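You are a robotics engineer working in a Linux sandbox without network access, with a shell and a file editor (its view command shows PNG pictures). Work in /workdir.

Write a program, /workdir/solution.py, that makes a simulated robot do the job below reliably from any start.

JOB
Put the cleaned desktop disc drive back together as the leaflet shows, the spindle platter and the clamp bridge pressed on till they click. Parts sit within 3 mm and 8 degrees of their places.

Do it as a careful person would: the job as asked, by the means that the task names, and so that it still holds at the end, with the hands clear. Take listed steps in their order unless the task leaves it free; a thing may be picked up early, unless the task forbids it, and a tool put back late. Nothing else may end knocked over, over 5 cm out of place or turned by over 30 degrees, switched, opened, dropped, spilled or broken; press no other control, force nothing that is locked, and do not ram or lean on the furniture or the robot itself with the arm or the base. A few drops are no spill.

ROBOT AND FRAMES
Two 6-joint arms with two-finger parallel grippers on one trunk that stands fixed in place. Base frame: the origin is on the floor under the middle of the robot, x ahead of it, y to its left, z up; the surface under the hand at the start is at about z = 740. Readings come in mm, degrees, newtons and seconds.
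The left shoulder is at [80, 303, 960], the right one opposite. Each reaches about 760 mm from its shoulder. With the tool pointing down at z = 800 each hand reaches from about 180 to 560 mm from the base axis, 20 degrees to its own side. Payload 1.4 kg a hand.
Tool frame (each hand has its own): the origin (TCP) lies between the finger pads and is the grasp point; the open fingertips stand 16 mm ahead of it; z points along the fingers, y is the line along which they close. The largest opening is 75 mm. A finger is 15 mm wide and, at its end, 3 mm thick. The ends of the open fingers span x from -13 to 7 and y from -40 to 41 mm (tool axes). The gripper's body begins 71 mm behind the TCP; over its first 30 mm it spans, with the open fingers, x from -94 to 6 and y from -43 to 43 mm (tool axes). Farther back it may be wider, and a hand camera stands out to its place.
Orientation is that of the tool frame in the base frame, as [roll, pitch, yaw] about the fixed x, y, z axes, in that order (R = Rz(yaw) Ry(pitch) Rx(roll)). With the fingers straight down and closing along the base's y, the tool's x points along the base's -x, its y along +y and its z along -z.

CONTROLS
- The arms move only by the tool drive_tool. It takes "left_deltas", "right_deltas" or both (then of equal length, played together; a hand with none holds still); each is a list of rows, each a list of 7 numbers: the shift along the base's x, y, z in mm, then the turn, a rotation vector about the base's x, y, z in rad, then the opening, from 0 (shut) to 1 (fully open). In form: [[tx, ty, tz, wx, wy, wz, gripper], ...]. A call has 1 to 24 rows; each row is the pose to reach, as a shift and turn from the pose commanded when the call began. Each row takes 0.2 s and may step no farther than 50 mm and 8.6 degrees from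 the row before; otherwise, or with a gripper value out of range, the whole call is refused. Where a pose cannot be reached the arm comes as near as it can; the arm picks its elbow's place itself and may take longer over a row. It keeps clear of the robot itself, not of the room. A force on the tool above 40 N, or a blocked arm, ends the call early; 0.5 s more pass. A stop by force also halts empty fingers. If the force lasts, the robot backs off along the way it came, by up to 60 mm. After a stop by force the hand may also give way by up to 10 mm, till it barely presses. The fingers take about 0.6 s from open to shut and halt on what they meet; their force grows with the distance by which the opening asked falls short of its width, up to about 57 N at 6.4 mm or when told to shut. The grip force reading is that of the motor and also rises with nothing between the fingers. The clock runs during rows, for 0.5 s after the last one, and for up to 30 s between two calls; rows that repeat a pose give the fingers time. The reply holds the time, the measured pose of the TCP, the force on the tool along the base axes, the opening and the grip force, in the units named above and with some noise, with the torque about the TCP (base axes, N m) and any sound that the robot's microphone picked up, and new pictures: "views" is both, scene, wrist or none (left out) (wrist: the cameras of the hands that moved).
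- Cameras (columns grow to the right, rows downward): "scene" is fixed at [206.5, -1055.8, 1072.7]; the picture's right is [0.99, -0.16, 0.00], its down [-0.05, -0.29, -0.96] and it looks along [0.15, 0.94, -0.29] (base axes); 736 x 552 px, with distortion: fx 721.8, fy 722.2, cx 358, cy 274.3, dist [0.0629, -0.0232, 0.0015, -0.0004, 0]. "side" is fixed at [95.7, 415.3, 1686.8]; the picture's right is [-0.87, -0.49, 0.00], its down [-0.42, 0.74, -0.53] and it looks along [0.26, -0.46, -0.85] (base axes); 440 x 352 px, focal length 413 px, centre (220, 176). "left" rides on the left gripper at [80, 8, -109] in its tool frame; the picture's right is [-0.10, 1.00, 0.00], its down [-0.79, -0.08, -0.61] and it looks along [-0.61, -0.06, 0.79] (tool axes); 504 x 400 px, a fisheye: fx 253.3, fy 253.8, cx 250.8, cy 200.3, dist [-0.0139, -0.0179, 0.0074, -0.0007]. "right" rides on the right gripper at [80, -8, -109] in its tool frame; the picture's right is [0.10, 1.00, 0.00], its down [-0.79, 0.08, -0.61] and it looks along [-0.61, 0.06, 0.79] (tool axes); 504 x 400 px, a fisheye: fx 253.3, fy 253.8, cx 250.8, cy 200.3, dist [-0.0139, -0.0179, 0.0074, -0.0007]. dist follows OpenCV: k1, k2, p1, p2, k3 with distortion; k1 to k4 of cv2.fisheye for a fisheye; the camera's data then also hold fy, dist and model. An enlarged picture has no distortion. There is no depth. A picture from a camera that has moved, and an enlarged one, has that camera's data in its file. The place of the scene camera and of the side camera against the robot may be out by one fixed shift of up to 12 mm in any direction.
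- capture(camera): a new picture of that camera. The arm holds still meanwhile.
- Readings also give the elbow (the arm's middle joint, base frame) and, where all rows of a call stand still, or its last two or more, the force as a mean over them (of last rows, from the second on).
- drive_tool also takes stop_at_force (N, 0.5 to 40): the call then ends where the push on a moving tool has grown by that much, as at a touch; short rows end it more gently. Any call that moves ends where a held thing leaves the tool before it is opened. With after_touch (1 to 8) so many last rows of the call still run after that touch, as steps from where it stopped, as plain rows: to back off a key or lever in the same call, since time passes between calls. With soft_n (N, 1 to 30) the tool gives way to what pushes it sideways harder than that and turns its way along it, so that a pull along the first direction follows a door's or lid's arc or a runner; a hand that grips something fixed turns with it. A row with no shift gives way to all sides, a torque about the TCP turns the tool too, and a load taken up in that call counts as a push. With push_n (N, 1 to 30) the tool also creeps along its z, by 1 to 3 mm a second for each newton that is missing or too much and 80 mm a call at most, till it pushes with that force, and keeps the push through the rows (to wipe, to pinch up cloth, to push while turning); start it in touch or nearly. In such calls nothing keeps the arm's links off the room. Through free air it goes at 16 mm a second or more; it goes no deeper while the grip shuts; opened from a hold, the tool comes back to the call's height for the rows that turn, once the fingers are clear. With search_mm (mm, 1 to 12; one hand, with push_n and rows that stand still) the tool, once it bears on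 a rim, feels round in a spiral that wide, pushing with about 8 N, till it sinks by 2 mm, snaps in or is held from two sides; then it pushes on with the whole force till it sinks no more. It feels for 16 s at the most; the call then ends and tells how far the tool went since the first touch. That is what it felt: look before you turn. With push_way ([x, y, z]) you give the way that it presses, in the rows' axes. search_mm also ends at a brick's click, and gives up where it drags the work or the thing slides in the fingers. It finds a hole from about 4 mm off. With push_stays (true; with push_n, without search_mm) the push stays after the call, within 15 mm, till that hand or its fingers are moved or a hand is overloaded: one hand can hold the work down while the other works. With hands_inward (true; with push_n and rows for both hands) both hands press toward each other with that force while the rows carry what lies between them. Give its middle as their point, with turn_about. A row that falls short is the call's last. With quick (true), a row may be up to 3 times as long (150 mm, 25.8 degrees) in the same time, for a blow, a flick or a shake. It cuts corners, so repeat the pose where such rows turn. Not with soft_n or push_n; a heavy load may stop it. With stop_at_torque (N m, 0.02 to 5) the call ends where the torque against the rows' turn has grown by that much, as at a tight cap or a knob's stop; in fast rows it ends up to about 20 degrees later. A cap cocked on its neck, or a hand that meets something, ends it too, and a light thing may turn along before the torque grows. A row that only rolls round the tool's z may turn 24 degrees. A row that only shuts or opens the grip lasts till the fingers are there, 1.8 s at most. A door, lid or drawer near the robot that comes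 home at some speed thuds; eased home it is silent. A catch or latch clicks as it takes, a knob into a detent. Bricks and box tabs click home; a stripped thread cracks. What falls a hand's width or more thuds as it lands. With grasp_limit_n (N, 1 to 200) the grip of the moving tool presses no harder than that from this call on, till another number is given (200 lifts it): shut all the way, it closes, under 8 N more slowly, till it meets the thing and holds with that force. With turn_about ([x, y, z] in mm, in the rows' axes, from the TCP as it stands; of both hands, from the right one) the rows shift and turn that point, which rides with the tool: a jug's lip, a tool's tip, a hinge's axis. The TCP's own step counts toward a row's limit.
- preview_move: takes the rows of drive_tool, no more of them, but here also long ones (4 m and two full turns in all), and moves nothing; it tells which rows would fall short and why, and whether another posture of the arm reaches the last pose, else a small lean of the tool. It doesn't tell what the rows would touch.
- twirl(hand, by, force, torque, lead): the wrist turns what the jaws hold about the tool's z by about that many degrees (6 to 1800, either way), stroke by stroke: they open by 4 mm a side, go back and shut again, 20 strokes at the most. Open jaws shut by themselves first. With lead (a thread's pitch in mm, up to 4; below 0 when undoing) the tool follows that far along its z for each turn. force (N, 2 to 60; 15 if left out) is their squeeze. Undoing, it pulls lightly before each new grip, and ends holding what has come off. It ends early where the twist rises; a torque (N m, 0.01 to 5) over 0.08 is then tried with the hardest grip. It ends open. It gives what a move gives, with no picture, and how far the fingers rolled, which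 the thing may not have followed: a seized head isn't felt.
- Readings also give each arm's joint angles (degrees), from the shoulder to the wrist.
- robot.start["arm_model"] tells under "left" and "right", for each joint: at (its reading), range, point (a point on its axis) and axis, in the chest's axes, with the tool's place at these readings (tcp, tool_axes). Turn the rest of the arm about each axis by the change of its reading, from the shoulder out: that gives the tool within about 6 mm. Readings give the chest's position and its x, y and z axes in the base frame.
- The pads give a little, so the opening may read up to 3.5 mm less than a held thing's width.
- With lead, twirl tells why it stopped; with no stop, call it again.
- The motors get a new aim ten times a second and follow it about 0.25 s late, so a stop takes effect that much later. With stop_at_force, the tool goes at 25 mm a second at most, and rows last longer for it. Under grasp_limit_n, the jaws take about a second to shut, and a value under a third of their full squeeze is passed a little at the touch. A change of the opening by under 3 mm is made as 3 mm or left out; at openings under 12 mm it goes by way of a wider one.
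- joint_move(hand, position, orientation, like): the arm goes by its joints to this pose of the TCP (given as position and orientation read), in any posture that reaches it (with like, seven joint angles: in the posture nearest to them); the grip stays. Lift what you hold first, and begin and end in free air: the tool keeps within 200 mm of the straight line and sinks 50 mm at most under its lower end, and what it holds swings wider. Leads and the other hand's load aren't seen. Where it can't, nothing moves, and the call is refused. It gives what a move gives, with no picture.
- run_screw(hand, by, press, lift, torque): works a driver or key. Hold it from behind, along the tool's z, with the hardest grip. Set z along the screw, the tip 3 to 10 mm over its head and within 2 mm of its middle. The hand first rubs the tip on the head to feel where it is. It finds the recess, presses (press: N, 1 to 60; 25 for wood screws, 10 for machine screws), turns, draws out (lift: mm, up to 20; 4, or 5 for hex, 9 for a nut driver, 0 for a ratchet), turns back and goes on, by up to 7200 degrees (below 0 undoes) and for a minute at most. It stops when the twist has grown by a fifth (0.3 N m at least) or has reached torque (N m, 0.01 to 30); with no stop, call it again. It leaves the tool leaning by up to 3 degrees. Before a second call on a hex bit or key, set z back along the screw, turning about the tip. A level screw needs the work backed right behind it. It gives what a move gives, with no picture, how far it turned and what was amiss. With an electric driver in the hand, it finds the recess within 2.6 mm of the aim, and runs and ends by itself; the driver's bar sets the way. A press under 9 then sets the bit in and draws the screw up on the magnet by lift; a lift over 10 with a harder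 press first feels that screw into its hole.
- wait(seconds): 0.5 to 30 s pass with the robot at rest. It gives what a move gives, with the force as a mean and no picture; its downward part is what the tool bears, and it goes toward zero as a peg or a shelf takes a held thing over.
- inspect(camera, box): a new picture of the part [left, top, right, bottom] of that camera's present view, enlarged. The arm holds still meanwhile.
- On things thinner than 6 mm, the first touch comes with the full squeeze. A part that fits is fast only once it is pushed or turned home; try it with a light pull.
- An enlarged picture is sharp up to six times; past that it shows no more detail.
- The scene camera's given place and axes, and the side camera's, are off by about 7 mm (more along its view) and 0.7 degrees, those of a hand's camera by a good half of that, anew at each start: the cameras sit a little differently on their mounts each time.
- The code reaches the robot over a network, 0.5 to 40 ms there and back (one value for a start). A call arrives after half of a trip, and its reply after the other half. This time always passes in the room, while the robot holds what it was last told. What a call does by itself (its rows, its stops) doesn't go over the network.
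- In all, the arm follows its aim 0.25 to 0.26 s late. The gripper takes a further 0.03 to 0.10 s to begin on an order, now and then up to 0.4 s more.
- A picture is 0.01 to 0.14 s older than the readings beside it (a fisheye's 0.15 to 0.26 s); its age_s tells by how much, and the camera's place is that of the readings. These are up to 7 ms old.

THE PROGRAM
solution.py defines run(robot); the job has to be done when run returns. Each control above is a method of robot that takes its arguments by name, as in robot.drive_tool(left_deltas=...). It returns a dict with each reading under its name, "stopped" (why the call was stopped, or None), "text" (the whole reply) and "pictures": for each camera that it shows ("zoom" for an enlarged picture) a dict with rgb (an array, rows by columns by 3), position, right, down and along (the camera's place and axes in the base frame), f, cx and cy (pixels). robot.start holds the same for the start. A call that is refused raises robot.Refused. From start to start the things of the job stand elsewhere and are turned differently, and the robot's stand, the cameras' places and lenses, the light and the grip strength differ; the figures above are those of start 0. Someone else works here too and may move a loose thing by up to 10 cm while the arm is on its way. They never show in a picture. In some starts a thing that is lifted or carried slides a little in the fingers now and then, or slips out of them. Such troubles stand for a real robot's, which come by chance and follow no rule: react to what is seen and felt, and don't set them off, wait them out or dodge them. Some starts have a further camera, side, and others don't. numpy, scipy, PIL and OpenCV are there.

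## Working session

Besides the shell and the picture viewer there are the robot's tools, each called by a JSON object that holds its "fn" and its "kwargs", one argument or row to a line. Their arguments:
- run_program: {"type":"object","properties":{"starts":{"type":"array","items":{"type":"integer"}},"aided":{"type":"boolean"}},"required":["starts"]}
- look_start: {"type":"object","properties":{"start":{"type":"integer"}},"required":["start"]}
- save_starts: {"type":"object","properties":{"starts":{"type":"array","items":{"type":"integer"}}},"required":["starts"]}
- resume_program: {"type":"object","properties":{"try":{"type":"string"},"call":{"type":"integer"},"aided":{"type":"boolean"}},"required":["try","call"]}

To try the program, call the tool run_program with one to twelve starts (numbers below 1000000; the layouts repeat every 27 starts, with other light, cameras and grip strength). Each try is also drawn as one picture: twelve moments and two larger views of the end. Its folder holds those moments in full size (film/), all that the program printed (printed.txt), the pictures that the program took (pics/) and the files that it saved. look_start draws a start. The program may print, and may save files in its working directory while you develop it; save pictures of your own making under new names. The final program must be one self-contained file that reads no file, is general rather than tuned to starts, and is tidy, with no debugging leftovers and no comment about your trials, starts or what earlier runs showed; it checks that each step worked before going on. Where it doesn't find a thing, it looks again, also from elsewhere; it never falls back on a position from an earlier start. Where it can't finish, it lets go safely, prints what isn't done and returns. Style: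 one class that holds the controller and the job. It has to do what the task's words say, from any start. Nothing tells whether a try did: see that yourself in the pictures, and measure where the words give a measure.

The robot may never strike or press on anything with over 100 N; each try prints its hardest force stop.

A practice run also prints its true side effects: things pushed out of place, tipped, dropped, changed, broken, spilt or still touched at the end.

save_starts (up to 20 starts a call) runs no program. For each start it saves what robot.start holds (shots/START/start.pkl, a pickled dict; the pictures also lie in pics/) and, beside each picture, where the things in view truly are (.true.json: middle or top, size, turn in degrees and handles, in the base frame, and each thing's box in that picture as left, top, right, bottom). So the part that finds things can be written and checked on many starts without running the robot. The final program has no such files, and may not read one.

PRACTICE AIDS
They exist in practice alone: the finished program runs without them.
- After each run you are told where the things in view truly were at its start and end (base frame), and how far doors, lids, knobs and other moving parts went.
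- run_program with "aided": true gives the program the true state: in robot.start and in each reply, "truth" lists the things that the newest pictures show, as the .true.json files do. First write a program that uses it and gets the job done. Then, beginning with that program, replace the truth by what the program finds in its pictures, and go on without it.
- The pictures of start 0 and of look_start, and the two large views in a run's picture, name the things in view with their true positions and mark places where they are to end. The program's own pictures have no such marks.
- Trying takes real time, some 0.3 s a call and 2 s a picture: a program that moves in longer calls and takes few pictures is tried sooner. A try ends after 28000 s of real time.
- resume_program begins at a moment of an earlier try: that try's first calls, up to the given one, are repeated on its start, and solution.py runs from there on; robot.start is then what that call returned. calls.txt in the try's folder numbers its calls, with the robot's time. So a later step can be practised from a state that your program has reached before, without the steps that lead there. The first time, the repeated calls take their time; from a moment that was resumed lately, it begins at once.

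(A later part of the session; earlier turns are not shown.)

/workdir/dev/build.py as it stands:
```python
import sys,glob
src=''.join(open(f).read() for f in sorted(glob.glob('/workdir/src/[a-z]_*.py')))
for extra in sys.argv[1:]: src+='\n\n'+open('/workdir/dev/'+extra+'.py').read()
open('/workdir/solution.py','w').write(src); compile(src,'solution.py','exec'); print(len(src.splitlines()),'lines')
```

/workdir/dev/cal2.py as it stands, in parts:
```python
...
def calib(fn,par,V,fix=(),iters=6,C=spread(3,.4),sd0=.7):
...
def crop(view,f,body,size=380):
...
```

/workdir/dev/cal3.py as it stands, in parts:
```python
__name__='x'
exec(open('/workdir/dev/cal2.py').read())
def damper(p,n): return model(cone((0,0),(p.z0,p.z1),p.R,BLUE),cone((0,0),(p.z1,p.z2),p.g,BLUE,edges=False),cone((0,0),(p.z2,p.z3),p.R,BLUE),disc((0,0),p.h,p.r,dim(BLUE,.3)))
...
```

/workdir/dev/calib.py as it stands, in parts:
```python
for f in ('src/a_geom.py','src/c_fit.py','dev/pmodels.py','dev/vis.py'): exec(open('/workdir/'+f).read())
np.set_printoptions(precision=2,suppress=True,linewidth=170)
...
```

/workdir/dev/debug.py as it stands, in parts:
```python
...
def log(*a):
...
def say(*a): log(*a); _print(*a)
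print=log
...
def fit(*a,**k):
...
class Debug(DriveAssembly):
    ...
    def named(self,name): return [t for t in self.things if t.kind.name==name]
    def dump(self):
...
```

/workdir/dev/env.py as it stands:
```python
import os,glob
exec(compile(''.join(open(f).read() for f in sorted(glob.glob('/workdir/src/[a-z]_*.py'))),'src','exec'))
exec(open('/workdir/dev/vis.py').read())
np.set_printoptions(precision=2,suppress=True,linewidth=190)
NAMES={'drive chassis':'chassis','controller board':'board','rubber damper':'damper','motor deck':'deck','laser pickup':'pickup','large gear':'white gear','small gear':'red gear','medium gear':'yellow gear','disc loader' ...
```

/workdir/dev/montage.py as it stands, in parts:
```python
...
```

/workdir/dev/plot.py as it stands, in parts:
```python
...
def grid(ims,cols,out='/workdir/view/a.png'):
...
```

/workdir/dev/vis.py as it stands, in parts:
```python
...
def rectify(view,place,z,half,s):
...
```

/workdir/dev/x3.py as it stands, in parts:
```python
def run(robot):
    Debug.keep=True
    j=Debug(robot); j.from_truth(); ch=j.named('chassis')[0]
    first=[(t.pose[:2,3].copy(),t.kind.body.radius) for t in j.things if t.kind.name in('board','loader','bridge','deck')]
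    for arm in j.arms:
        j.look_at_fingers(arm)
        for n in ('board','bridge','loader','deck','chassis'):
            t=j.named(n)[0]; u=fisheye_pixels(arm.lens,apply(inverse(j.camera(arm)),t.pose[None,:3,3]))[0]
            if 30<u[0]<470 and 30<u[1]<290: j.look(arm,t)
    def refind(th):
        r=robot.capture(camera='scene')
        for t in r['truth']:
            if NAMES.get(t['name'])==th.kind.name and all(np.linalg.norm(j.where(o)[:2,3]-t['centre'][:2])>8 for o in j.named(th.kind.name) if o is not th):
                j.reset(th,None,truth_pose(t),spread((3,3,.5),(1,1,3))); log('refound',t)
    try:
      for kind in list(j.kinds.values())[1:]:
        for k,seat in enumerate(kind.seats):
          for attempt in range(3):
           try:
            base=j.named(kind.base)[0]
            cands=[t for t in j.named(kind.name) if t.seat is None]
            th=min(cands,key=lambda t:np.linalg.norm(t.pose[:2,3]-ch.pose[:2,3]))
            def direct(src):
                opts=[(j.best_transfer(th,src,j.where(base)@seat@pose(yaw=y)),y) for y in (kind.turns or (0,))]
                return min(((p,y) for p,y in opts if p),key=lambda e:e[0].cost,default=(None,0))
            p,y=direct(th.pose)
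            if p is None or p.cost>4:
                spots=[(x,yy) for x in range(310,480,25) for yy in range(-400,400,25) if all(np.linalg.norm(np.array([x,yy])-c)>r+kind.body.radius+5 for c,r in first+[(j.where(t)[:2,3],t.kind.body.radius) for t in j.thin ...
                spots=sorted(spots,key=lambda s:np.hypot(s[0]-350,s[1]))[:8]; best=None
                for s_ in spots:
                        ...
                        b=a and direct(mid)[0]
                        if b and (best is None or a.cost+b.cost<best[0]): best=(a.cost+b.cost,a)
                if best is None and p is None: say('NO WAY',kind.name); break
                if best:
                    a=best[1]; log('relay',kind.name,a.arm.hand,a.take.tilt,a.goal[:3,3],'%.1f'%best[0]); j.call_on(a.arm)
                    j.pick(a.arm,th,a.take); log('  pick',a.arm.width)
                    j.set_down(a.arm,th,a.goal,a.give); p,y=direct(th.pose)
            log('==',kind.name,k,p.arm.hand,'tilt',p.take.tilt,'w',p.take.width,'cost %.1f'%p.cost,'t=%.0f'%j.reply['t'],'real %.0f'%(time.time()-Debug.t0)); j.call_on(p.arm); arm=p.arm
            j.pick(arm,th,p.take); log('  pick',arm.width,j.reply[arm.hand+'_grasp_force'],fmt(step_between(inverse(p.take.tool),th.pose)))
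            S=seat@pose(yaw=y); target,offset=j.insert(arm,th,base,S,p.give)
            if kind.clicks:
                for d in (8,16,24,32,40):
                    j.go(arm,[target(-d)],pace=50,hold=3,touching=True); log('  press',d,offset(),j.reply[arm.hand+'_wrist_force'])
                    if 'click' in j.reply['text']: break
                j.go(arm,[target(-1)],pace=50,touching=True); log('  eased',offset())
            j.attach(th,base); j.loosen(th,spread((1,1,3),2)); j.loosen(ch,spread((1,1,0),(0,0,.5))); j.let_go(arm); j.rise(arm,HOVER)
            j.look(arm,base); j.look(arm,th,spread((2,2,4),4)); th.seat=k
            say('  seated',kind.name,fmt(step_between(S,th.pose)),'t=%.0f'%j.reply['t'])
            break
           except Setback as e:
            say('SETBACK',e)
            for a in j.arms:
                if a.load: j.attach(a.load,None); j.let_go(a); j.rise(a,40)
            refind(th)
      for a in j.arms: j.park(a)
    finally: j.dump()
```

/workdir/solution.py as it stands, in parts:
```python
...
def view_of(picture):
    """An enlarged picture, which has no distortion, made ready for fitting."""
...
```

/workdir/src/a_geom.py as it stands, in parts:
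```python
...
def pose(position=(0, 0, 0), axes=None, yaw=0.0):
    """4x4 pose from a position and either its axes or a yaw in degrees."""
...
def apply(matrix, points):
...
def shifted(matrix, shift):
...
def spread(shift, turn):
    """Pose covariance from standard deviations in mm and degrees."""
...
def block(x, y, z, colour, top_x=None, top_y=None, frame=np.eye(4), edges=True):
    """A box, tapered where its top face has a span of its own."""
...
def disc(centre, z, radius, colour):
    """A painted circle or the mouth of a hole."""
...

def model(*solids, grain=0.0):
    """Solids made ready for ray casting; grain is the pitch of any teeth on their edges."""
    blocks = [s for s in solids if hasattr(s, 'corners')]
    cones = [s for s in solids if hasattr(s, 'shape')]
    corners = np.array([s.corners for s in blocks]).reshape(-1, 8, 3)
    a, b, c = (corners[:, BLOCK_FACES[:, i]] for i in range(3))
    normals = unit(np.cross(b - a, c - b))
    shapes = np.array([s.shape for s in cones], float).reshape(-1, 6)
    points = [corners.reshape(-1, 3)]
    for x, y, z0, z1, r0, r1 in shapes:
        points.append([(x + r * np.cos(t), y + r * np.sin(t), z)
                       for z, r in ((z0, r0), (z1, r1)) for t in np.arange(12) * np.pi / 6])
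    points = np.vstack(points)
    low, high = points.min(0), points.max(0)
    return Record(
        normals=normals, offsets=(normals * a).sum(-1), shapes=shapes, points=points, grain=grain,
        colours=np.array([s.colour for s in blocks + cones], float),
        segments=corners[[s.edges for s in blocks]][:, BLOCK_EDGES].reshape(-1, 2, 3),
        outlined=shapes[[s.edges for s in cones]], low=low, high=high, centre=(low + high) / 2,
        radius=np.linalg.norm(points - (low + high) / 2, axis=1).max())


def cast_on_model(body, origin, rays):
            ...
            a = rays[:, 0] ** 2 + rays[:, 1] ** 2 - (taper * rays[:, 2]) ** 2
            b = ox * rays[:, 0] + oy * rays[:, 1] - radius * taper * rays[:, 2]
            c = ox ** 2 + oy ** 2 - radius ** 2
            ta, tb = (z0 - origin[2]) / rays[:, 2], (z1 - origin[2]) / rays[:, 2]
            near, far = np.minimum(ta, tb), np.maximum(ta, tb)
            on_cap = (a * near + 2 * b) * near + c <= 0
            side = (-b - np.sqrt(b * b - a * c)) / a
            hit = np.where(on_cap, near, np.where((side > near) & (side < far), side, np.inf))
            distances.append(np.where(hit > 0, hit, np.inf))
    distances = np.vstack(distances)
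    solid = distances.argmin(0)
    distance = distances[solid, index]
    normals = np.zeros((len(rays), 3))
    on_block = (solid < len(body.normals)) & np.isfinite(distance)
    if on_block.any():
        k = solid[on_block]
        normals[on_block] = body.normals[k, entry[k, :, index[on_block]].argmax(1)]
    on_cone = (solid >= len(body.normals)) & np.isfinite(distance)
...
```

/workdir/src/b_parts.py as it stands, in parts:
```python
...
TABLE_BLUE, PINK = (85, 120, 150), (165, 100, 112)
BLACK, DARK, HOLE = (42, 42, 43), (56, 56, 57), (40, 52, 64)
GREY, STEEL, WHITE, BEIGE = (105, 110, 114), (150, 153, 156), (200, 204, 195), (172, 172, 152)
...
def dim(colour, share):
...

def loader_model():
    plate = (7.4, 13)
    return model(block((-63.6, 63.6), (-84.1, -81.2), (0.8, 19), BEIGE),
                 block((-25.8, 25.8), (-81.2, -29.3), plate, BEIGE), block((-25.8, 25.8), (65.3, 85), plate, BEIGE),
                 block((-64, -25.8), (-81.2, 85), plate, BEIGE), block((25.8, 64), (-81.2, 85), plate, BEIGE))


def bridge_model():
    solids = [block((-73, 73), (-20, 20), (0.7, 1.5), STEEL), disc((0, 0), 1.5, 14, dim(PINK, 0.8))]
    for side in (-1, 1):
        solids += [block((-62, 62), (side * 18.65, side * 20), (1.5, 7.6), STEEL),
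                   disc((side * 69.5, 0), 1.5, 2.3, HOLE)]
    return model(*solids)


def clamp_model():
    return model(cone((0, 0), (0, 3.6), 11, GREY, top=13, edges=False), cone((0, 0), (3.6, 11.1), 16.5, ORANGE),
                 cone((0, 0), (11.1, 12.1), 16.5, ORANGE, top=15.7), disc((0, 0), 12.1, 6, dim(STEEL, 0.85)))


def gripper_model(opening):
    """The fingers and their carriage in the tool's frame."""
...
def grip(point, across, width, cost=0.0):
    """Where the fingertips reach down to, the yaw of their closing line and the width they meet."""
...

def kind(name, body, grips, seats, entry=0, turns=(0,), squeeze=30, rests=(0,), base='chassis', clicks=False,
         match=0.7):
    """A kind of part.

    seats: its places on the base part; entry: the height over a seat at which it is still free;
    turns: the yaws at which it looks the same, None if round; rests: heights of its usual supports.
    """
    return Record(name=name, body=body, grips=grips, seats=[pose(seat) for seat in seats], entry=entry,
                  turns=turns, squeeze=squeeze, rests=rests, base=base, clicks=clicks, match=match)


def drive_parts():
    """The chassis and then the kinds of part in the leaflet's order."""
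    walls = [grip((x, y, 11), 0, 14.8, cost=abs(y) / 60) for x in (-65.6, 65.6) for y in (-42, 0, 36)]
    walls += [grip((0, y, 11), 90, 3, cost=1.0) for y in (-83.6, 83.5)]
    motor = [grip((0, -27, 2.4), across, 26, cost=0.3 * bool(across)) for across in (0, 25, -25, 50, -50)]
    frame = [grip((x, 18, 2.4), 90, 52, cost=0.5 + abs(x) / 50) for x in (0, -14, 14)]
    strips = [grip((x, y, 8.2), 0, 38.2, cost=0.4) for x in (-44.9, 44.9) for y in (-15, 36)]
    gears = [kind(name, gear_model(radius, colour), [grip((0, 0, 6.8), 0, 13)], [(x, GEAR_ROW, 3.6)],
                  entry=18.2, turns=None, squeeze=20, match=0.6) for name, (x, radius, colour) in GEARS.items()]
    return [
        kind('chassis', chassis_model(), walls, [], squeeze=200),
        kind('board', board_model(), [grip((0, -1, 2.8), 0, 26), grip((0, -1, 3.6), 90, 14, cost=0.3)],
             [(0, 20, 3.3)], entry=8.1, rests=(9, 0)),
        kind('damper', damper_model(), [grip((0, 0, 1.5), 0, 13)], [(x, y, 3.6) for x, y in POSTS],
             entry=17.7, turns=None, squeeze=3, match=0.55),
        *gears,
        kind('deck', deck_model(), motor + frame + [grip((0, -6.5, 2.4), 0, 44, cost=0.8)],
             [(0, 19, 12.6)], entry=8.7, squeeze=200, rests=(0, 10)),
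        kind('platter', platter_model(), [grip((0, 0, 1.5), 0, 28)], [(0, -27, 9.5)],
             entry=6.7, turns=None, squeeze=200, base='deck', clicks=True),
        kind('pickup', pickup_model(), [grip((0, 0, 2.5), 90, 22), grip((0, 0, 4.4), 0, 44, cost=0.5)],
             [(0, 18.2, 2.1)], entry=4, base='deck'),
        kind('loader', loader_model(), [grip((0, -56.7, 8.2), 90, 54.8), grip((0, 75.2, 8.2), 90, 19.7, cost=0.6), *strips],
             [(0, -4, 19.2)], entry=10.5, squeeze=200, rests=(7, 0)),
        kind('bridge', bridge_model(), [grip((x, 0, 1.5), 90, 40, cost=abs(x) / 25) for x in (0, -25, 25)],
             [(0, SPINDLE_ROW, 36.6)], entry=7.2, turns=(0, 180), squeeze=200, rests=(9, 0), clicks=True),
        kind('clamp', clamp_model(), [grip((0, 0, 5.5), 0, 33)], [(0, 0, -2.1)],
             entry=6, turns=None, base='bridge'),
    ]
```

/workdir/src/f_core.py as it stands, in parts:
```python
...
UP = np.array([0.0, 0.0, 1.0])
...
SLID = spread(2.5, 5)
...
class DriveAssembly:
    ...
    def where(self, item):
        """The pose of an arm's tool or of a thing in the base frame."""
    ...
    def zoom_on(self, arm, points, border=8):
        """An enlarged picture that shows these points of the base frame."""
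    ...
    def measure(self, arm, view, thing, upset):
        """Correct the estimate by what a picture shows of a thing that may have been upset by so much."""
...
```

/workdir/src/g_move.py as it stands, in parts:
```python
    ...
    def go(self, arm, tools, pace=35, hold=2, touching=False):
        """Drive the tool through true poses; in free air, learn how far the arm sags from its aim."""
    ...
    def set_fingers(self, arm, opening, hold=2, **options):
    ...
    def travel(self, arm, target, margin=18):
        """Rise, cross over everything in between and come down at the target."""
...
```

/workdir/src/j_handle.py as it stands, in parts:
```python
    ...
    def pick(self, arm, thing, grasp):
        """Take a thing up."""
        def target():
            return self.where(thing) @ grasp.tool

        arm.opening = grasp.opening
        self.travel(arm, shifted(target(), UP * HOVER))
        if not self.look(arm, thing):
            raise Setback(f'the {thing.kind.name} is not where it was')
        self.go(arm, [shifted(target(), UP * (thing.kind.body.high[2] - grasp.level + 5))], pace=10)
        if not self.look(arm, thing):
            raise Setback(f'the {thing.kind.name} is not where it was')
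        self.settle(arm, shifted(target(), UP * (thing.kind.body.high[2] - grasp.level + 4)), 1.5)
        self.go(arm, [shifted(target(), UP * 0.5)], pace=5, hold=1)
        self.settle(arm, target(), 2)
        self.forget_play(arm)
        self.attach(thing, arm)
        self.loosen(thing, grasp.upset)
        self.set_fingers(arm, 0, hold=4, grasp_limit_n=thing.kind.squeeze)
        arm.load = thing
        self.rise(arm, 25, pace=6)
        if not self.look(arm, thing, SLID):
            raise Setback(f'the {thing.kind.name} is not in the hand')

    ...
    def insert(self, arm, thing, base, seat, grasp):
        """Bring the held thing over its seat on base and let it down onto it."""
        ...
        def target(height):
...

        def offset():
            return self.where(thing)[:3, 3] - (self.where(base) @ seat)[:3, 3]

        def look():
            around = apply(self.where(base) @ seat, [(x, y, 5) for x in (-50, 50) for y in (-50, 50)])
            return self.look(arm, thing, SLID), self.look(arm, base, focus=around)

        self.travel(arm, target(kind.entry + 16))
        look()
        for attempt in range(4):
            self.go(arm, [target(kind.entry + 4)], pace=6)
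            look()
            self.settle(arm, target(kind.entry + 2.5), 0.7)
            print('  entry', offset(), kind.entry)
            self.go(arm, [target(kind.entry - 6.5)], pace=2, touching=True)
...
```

View /workdir/view/a.png

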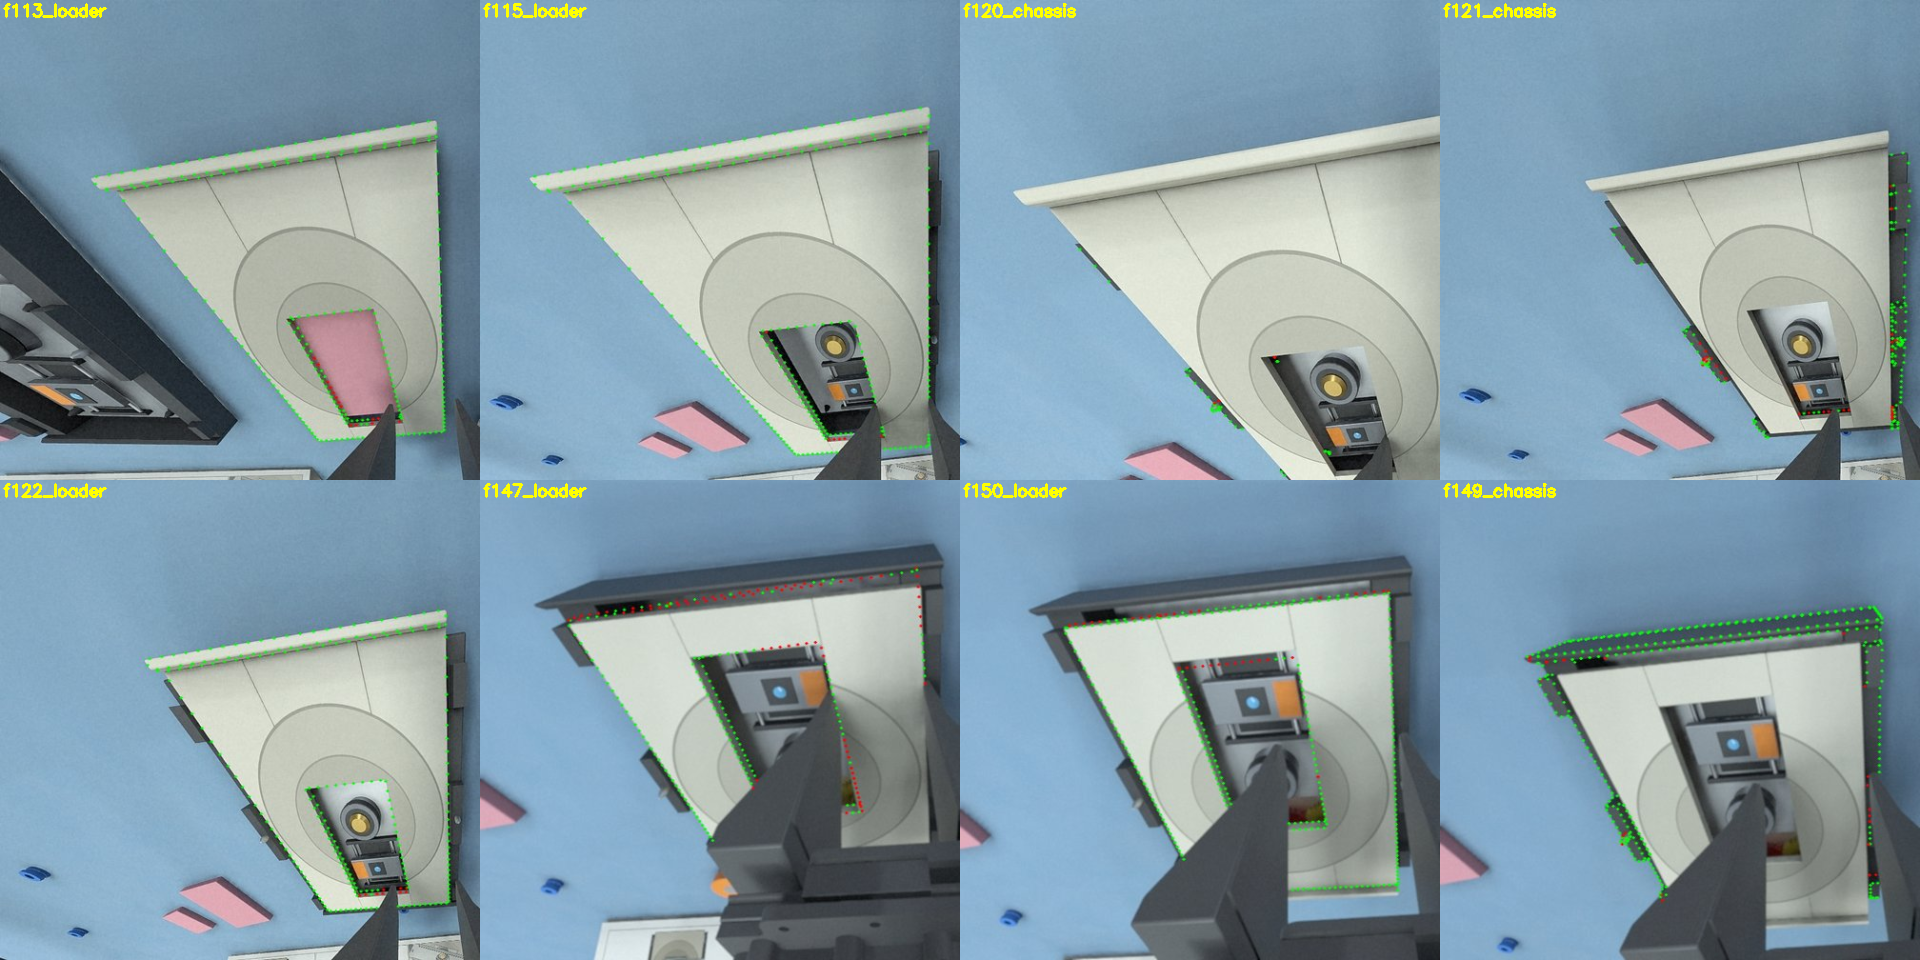

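```bash
cd /workdir; cat dev/cal2.py; export OMP_NUM_THREADS=1 OPENBLAS_NUM_THREADS=1; cat > dev/r1.py <<'EOF'
exec(open('/workdir/dev/env.py').read())
def load(run):
    L=pickle.load(open(f'/workdir/runs/{run}/fits.pkl','rb'))
    for l in L:
        im=cv2.imdecode(l['jpg'],1)[...,::-1]; l['view']=view_of(dict(rgb=im,f=l['f'],cx=l['centre'][0]+.5,cy=l['centre'][1]+.5))
    return L
if __name__=='__main__':
    ims=[]
    for run,n in (('018_start3',115),('018_start21',150),('018_start26',None)):
        L=[l for l in load(run) if l['name']=='loader']; print([(l['n'],round(float(l['match']),2)) for l in L])
        l=[l for l in L if l['n']==n][0] if n else L[-1]
        ims.append(rectify(l['view'],l['place'],13,(75,95),4.2))
    cv2.imwrite('/workdir/view/a.png',np.hstack(ims))
EOF
timeout 100 python3 dev/r1.py
```

```text
exec(open('/workdir/dev/env.py').read())
from plot import grid
def closeviews(names):
    out=[]
    for r in sorted(glob.glob('/workdir/runs/015_*')):
        for c in pickle.load(open(r+'/close.pkl','rb')):
            if c['name'] in names: out.append((view_of(dict(rgb=c['image'],f=c['f'],cx=c['centre'][0]+.5,cy=c['centre'][1]+.5)),c['place'],c['name']))
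    return out
def calib(fn,par,V,fix=(),iters=6,C=spread(3,.4),sd0=.7):
    par=dict(par); p0=dict(par); keys=[k for k in par if k not in fix]; cur=[None]*len(V)
    for it in range(iters):
        H=np.eye(len(keys))/sd0**2; g=H@np.array([p0[k]-par[k] for k in keys]); fits=[]
        for i,(view,pri,name) in enumerate(V):
            m=fn(Record(**par),name); ms=[[fn(Record(**{**par,k:par[k]+e}),name) for e in (1e-3,-1e-3)] for k in keys]
            f=fit(view,m,pri,C) if cur[i] is None or it==2 else refine(view,m,cur[i],pri,C,[],4); fits.append(f)
            if f is None: continue
            cur[i]=f.place
            if f.match<.4: continue
            e=f.edges; eye=inverse(f.place)[:3,3]; base=outline(m,eye,e.spacing)[0]
            J=pixel_jacobian(view,f.place,e.points,f.normals); Jp=np.zeros((len(J),len(keys)))
            for k,pair in enumerate(ms):
                for mm,eps in zip(pair,(1e-3,-1e-3)):
                    q=outline(mm,eye,e.spacing)[0]
                    if len(q)==len(base): Jp[:,k]=(J[:,:3]*(q-base)[e.index]).sum(1)/eps; break
            W=f.weight*4; A=J.T@(J*W[:,None])+np.linalg.inv(C); Bm=Jp.T@(J*W[:,None])
            H+=Jp.T@(Jp*W[:,None])-Bm@np.linalg.solve(A,Bm.T); g+=Jp.T@(W*f.miss)-Bm@np.linalg.solve(A,J.T@(W*f.miss)+np.linalg.inv(C)@step_between(f.place,pri))
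        d=np.linalg.solve(H,g); sd=np.sqrt(np.diag(np.linalg.inv(H)))
        for k,x in zip(keys,d): par[k]+=float(np.clip(x,-.4,.4))
    print('match',np.array([f.match if f else 0 for f in fits])); print('  ',' '.join(f"{k}={par[k]:.2f}"+('?' if s>.15 else '') for k,s in zip(keys,sd)))
    return par,fits
def crop(view,f,body,size=380):
    im=draw(view,f); px=project(view,apply(f.place,body.points)); c=(px.min(0)+px.max(0))/2; h=np.ptp(px,axis=0).max()/2+8; z=size/2/h
    return cv2.warpAffine(im,np.array([[z,0,size/2-z*c[0]],[0,z,size/2-z*c[1]]]),(size,size),flags=cv2.INTER_CUBIC)
if __name__=='__main__':
    def gear(p,name):
        x,R,col=GEARS[name]; k=name[0]; teeth=np.add(dim(col,0.5),dim(TABLE_BLUE,0.4))
        return model(cone((0,0),(0,p.t),R+getattr(p,'tip'+k),teeth),disc((0,0),p.t,R+getattr(p,'root'+k),col),cone((0,0),(p.t,p.h),p.hub,col),disc((0,0),p.h,p.r,dim(col,.25)),grain=3.25)
    V=closeviews(list(GEARS)); par,fits=calib(gear,dict(t=5,h=15,hub=6,r=2.35,tipy=.8,tipr=.8,tipw=.8,rooty=-.6,rootr=-.6,rootw=-.6),V,fix=['hub'])
    grid([crop(v,f,gear(Record(**par),n)) for (v,_,n),f in zip(V,fits)][:15],5)
[(4, 0.84), (112, 0.8), (113, 0.8), (114, 0.8), (115, 0.92), (117, 0.87), (119, 0.86), (122, 0.86)]
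[(3, 0.95), (135, 0.73), (136, 0.7), (137, 0.72), (138, 0.71), (139, 0.8), (140, 0.89), (141, 0.83), (142, 0.91), (143, 0.79), (145, 0.72), (147, 0.57), (150, 0.81)]
[(4, 0.84), (10, 0.85), (133, 0.79), (134, 0.78), (135, 0.78), (136, 0.79), (138, 0.86), (140, 0.85), (143, 0.84)]
```

View /workdir/view/a.png

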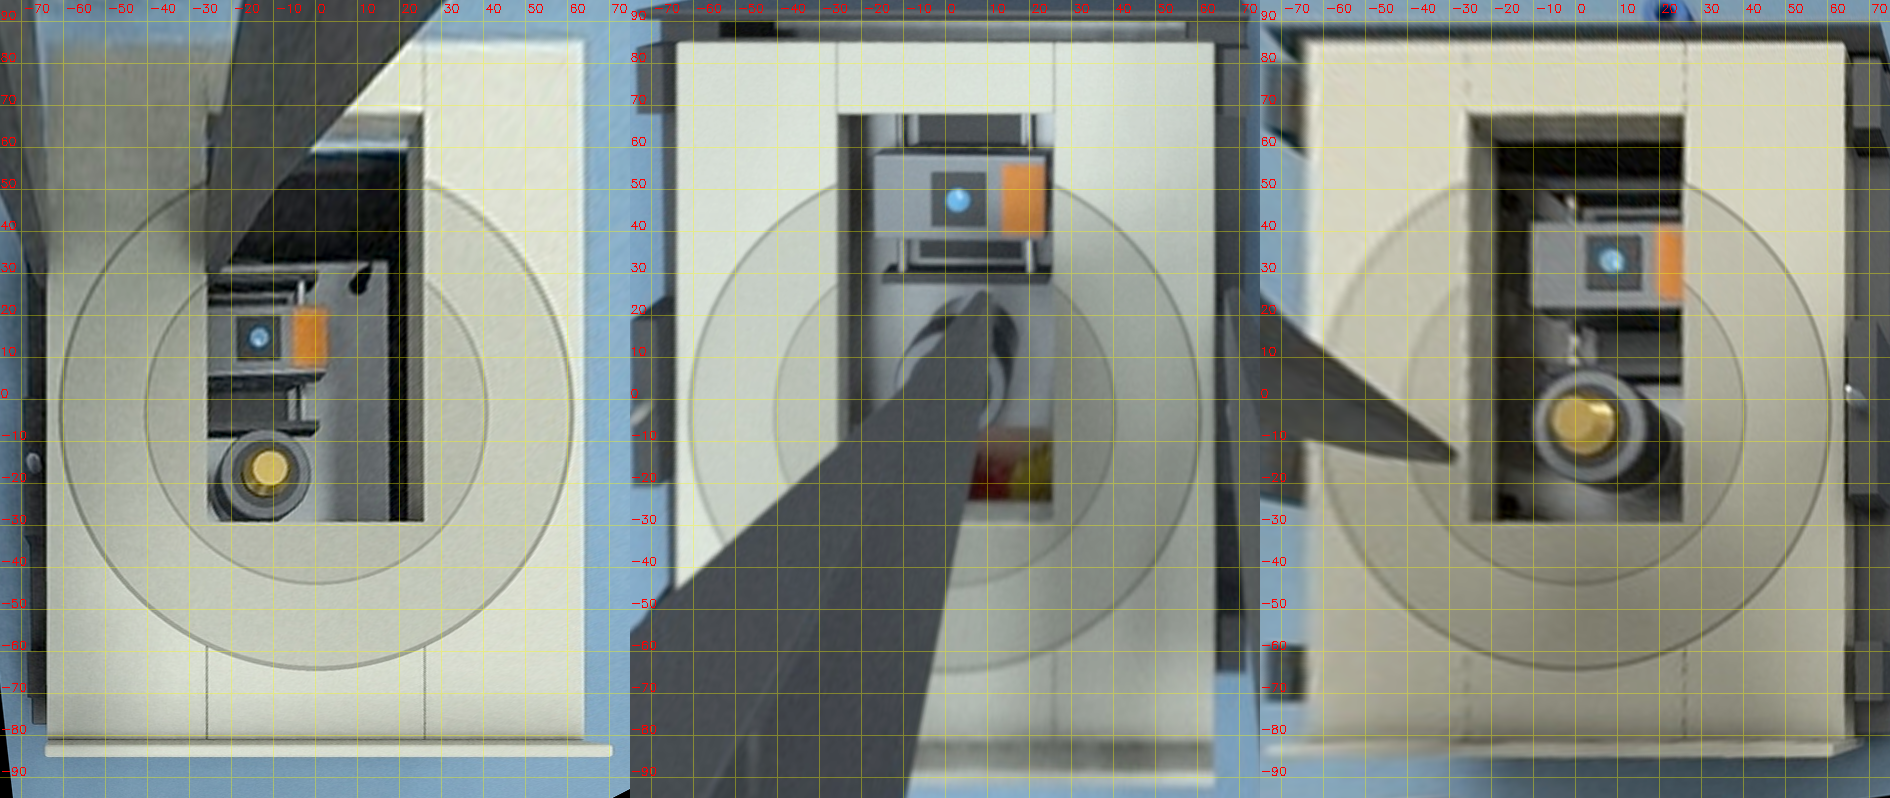

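```bash
cd /workdir; export OMP_NUM_THREADS=1 OPENBLAS_NUM_THREADS=1; cat > dev/cal4.py <<'EOF'
__name__='x'
exec(open('/workdir/dev/r1.py').read())
src=open('/workdir/dev/cal2.py').read(); src=src[src.index('def calib'):src.index('if __name__')]
src=src.replace("(view,pri,name) in","(view,pri,name,oth) in").replace("fit(view,m,pri,C)","fit(view,m,pri,C,oth)").replace("pri,C,[],4","pri,C,oth,4")
exec(src)
from plot import grid
K={k.name:k for k in drive_parts()}
def views(name,runs=('018_start3','018_start21','018_start26'),mn=.6,step=1):
    return [(l['view'],l['place'],name,[(K[n].body,p) for n,p in l['scene']]+[(gripper_model(l['width']),l['tool'])]) for r in runs for l in load(r) if l['name']==name and l['match']>mn and l['n']>11][::step]
which=sys.argv[1]
if which=='loader':
    def fn(p,name):
        plate=(p.pb,13)
        return model(block((-p.bw,p.bw),(p.by0,p.by1),(p.bz0,p.bz1),BEIGE),block((-p.wx,p.wx),(p.by1,p.w0),plate,BEIGE),block((-p.wx,p.wx),(p.w1,p.e),plate,BEIGE),block((-p.hw,-p.wx),(p.by1,p.e),plate,BEIGE),block((p.wx,p.hw),(p.by1,p.e),plate,BEIGE))
    par=dict(pb=7,bw=64,by0=-84.5,by1=-81.3,bz0=.5,bz1=19,wx=26,w0=-29.2,w1=68,e=85,hw=64); fix=['hw','e']
if which=='bridge':
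    def fn(p,name):
        s=[block((-73,73),(-p.w,p.w),(p.z0,1.5),STEEL),disc((0,0),1.5,p.r,dim(PINK,.8))]
        for side in(-1,1): s+=[block((-p.rl,p.rl),(side*p.ri,side*p.w),(1.5,p.rh),STEEL),disc((side*p.hx,0),1.5,p.hr,HOLE)]
        return model(*s)
    par=dict(w=20,z0=.7,r=14,rl=62,ri=18.65,rh=7.6,hx=69.5,hr=2.3); fix=[]
V=views(which); par,fits=calib(fn,par,V,fix=fix,iters=5,C=spread(2,1))
grid([crop(v[0],f,fn(Record(**par),''),470) for v,f in zip(V,fits) if f][::3][:8],4)
EOF
timeout 280 python3 dev/cal4.py bridge; cp view/a.png view/b.png; timeout 280 python3 dev/cal4.py loader
```

```text
match [0.98 0.94 0.93 0.88 0.89 0.89 0.95 0.79 0.79 0.84 0.72 0.92 0.89 0.8  0.77 0.78 0.79 0.86 0.79 0.51 0.76 0.78 0.95 0.93 0.88 0.84 0.86 0.86 0.85 0.89 0.96 0.75 0.77 0.77 0.74]
   w=19.98 z0=1.44 r=13.93 rl=61.88 ri=18.54 rh=7.22 hx=69.39 hr=2.44
match [0.87 0.85 0.83 0.94 0.88 0.88 0.92 0.77 0.75 0.79 0.81 0.83 0.93 0.95 0.96 0.83 0.84 0.84 0.78 0.86 0.83 0.84 0.91 0.91 0.9 ]
   pb=7.43 bw=63.84 by0=-84.35 by1=-81.05 bz0=0.85? bz1=18.90 wx=25.78 w0=-29.35 w1=68.07
```

```bash
cd /workdir; python3 dev/montage.py view/a.png 1 1500 750 view/a.png view/b.png
```

```text
(no output)
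```

View /workdir/view/a.png

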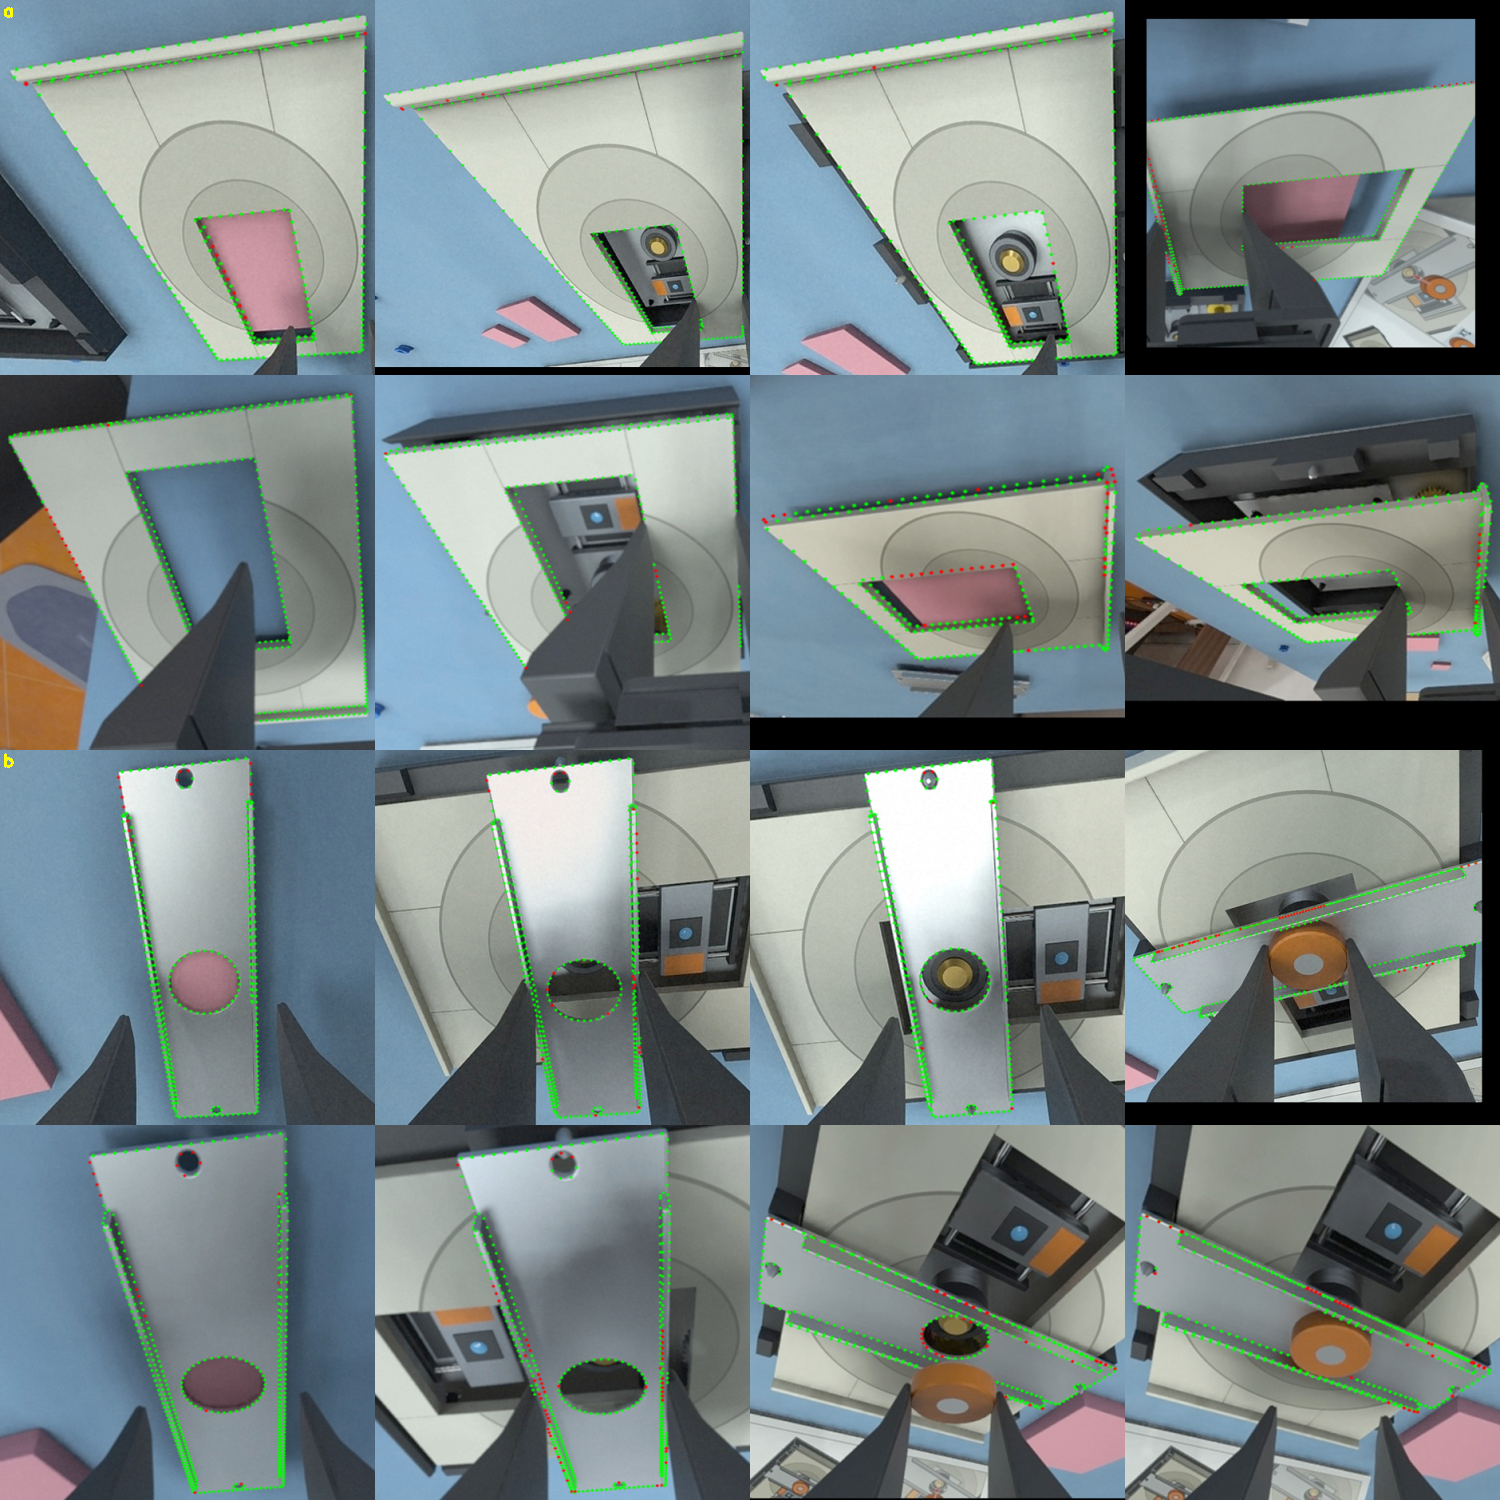

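```bash
cd /workdir; python3 - <<'EOF'
import re
def sub(p,a,b,n=1):
    s=open(p).read(); assert a in s,(p,a); open(p,'w').write(s.replace(a,b,n))
open('dev/sub.py','w').write('''def sub(p,a,b,n=1):
    p='/workdir/'+p; s=open(p).read(); assert a in s,(p,a); open(p,'w').write(s.replace(a,b,n))
def cut(p,a,b,new):
    p='/workdir/'+p; s=open(p).read(); i=s.index(a); k=s.index(b,i) if b else len(s); open(p,'w').write(s[:i]+new+s[k:])
''')
import sys; sys.path.insert(0,'dev')
from sub import sub,cut
cut('src/b_parts.py','def loader_model','def clamp_model','''def loader_model():
    plate, (left, right), (front, rear) = (7.4, 13), (-25.8, 25.8), (-29.35, 68.05)
    rings = [disc((0, -3.5), 13 + 0.03 * layer, radius, dim(BEIGE, shade))
             for layer, (radius, shade) in enumerate([(61.4, 0.7), (60.5, 0.93), (41.1, 0.75), (40.5, 0.93)])]
    return model(block((-63.85, 63.85), (-84.35, -81.05), (0.8, 18.9), BEIGE),
                 block((left, right), (-81.05, front), plate, BEIGE), block((left, right), (rear, 85), plate, BEIGE),
                 block((-64, left), (-81.05, 85), plate, BEIGE), block((right, 64), (-81.05, 85), plate, BEIGE),
                 *rings, window=((left, front), (right, rear)))


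def bridge_model():
    solids = [block((-73, 73), (-20, 20), (1.2, 1.5), STEEL), disc((0, 0), 1.5, 13.95, dim(PINK, 0.8))]
    for side in (-1, 1):
        solids += [block((-61.9, 61.9), (side * 18.55, side * 20), (1.5, 7.25), STEEL),
                   disc((side * 69.45, 0), 1.5, 2.4, HOLE)]
    return model(*solids)


''')
sub('src/a_geom.py','''def model(*solids, grain=0.0):
    """Solids made ready for ray casting; grain is the pitch of any teeth on their edges."""''','''def model(*solids, grain=0.0, window=None):
    """Solids made ready for ray casting.

    grain: the pitch of any teeth on their edges; window: the corners of a cut through the round ones.
    """''')
sub('src/a_geom.py','points=points, grain=grain,','points=points, grain=grain, window=window,')
sub('src/a_geom.py','''            distances.append(np.where(hit > 0, hit, np.inf))
''','''            if body.window:
                spots = origin[:2] + hit[..., None] * rays[:, :2]
                hit[((spots > body.window[0]) & (spots < body.window[1])).all(2)] = np.inf
            distances.append(np.where(hit > 0, hit, np.inf))
''')
sub('src/b_parts.py','grip((0, 75.2, 8.2), 90, 19.7, cost=0.6)','grip((0, 76.5, 8.6), 90, 17, cost=0.6)')
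sub('src/b_parts.py','grip((0, -56.7, 8.2), 90, 54.8)','grip((0, -56.85, 8.6), 90, 55)')
sub('src/b_parts.py','grip((x, y, 8.2), 0, 38.2','grip((x, y, 8.6), 0, 38.2')
sub('src/b_parts.py','[(0, -4, 19.2)]','[(0, -4.3, 19.3)]')
sub('src/b_parts.py','[grip((0, 0, 1.5), 0, 13)]','[grip((0, 0, 2.5), 0, 13)]')
sub('src/b_parts.py','[grip((0, 0, 1.5), 0, 28)]','[grip((0, 0, 2.2), 0, 28)]')
sub('src/j_handle.py','''        self.set_fingers(arm, 0, hold=4, grasp_limit_n=thing.kind.squeeze)
''','''        self.set_fingers(arm, max(0, grasp.width - thing.kind.pinch), hold=4, grasp_limit_n=200)
''')
sub('src/b_parts.py','squeeze=30,','pinch=75,'); sub('src/b_parts.py','squeeze=squeeze','pinch=pinch')
s=open('src/b_parts.py').read(); s=s.replace(', squeeze=200','').replace(' squeeze=20,','').replace('squeeze=3,','pinch=1.2,'); open('src/b_parts.py','w').write(s)
cut('src/j_handle.py','            around = apply(','        self.travel(arm, target(kind.entry + 16))','''            around = apply(self.where(base) @ seat, [(x, y, 5) for x in (-50, 50) for y in (-50, 50)])
            self.look(arm, thing, SLID)
            view = self.zoom_on(arm, around)
            for other in self.things:
                if other is base or other.kind.name in ('chassis', 'deck', 'pickup') and other.seat is not None:
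                    self.measure(arm, view, other, spread(0.3, 0.3))

''')
EOF
python3 - <<'EOF'
import sys; sys.path.insert(0,'/workdir/dev')
from sub import sub,cut
sub('dev/x3.py',"            base=j.named(kind.base)[0]\n","            base=j.named(kind.base)[0]; ch.seat=0\n            if kind.name=='damper': kind.pinch=(0.6,1.0,1.4,1.8)[k]+0.3*attempt; kind.match=0.4\n")
cut('dev/x3.py',"                for d in (8,16","                j.go(arm,[target(-1)],pace=50","""                T0=target(0)
                for d in range(10,111,10):
                    j.go(arm,[shifted(T0,-UP*d)],pace=200,hold=3,touching=True); F=j.reply[arm.hand+'_wrist_force']; log('  press',d,offset(),F)
                    PR.append(dict(hand=arm.hand,aim=arm.aim,q=arm.motors,F=F,M=j.reply[arm.hand+'_ft_torque'],links=arm.links,d=d,name=kind.name))
                    if 'snap' in j.reply['text'] or j.reply['stopped'] or F[2]>34: break
                say('  pressed',d,F,'snap' in j.reply['text'])
""")
sub('dev/x3.py',"    finally: j.dump()","    finally: j.dump(); pickle.dump(PR,open('press.pkl','wb'))")
sub('dev/x3.py',"    Debug.keep=True\n","    Debug.keep=True; PR=[]\n")
sub('dev/x3.py',"th=min(cands,key=lambda t:np.linalg.norm(t.pose[:2,3]-ch.pose[:2,3]))","th=min(cands,key=lambda t:np.linalg.norm(t.pose[:2,3]-[380,-250]))")
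sub('dev/x3.py',"log('  pick',arm.width,j.reply[arm.hand+'_grasp_force']","log('  pick',kind.pinch,arm.width,j.reply[arm.hand+'_grasp_force']")
EOF
grep -n "pinch" src/b_parts.py; python3 dev/build.py debug x3
```

```text
131:def kind(name, body, grips, seats, entry=0, turns=(0,), pinch=75, rests=(0,), base='chassis', clicks=False,
139:                  turns=turns, pinch=pinch, rests=rests, base=base, clicks=clicks, match=match)
156:             entry=17.7, turns=None, pinch=1.2, match=0.55),
1320 lines
```

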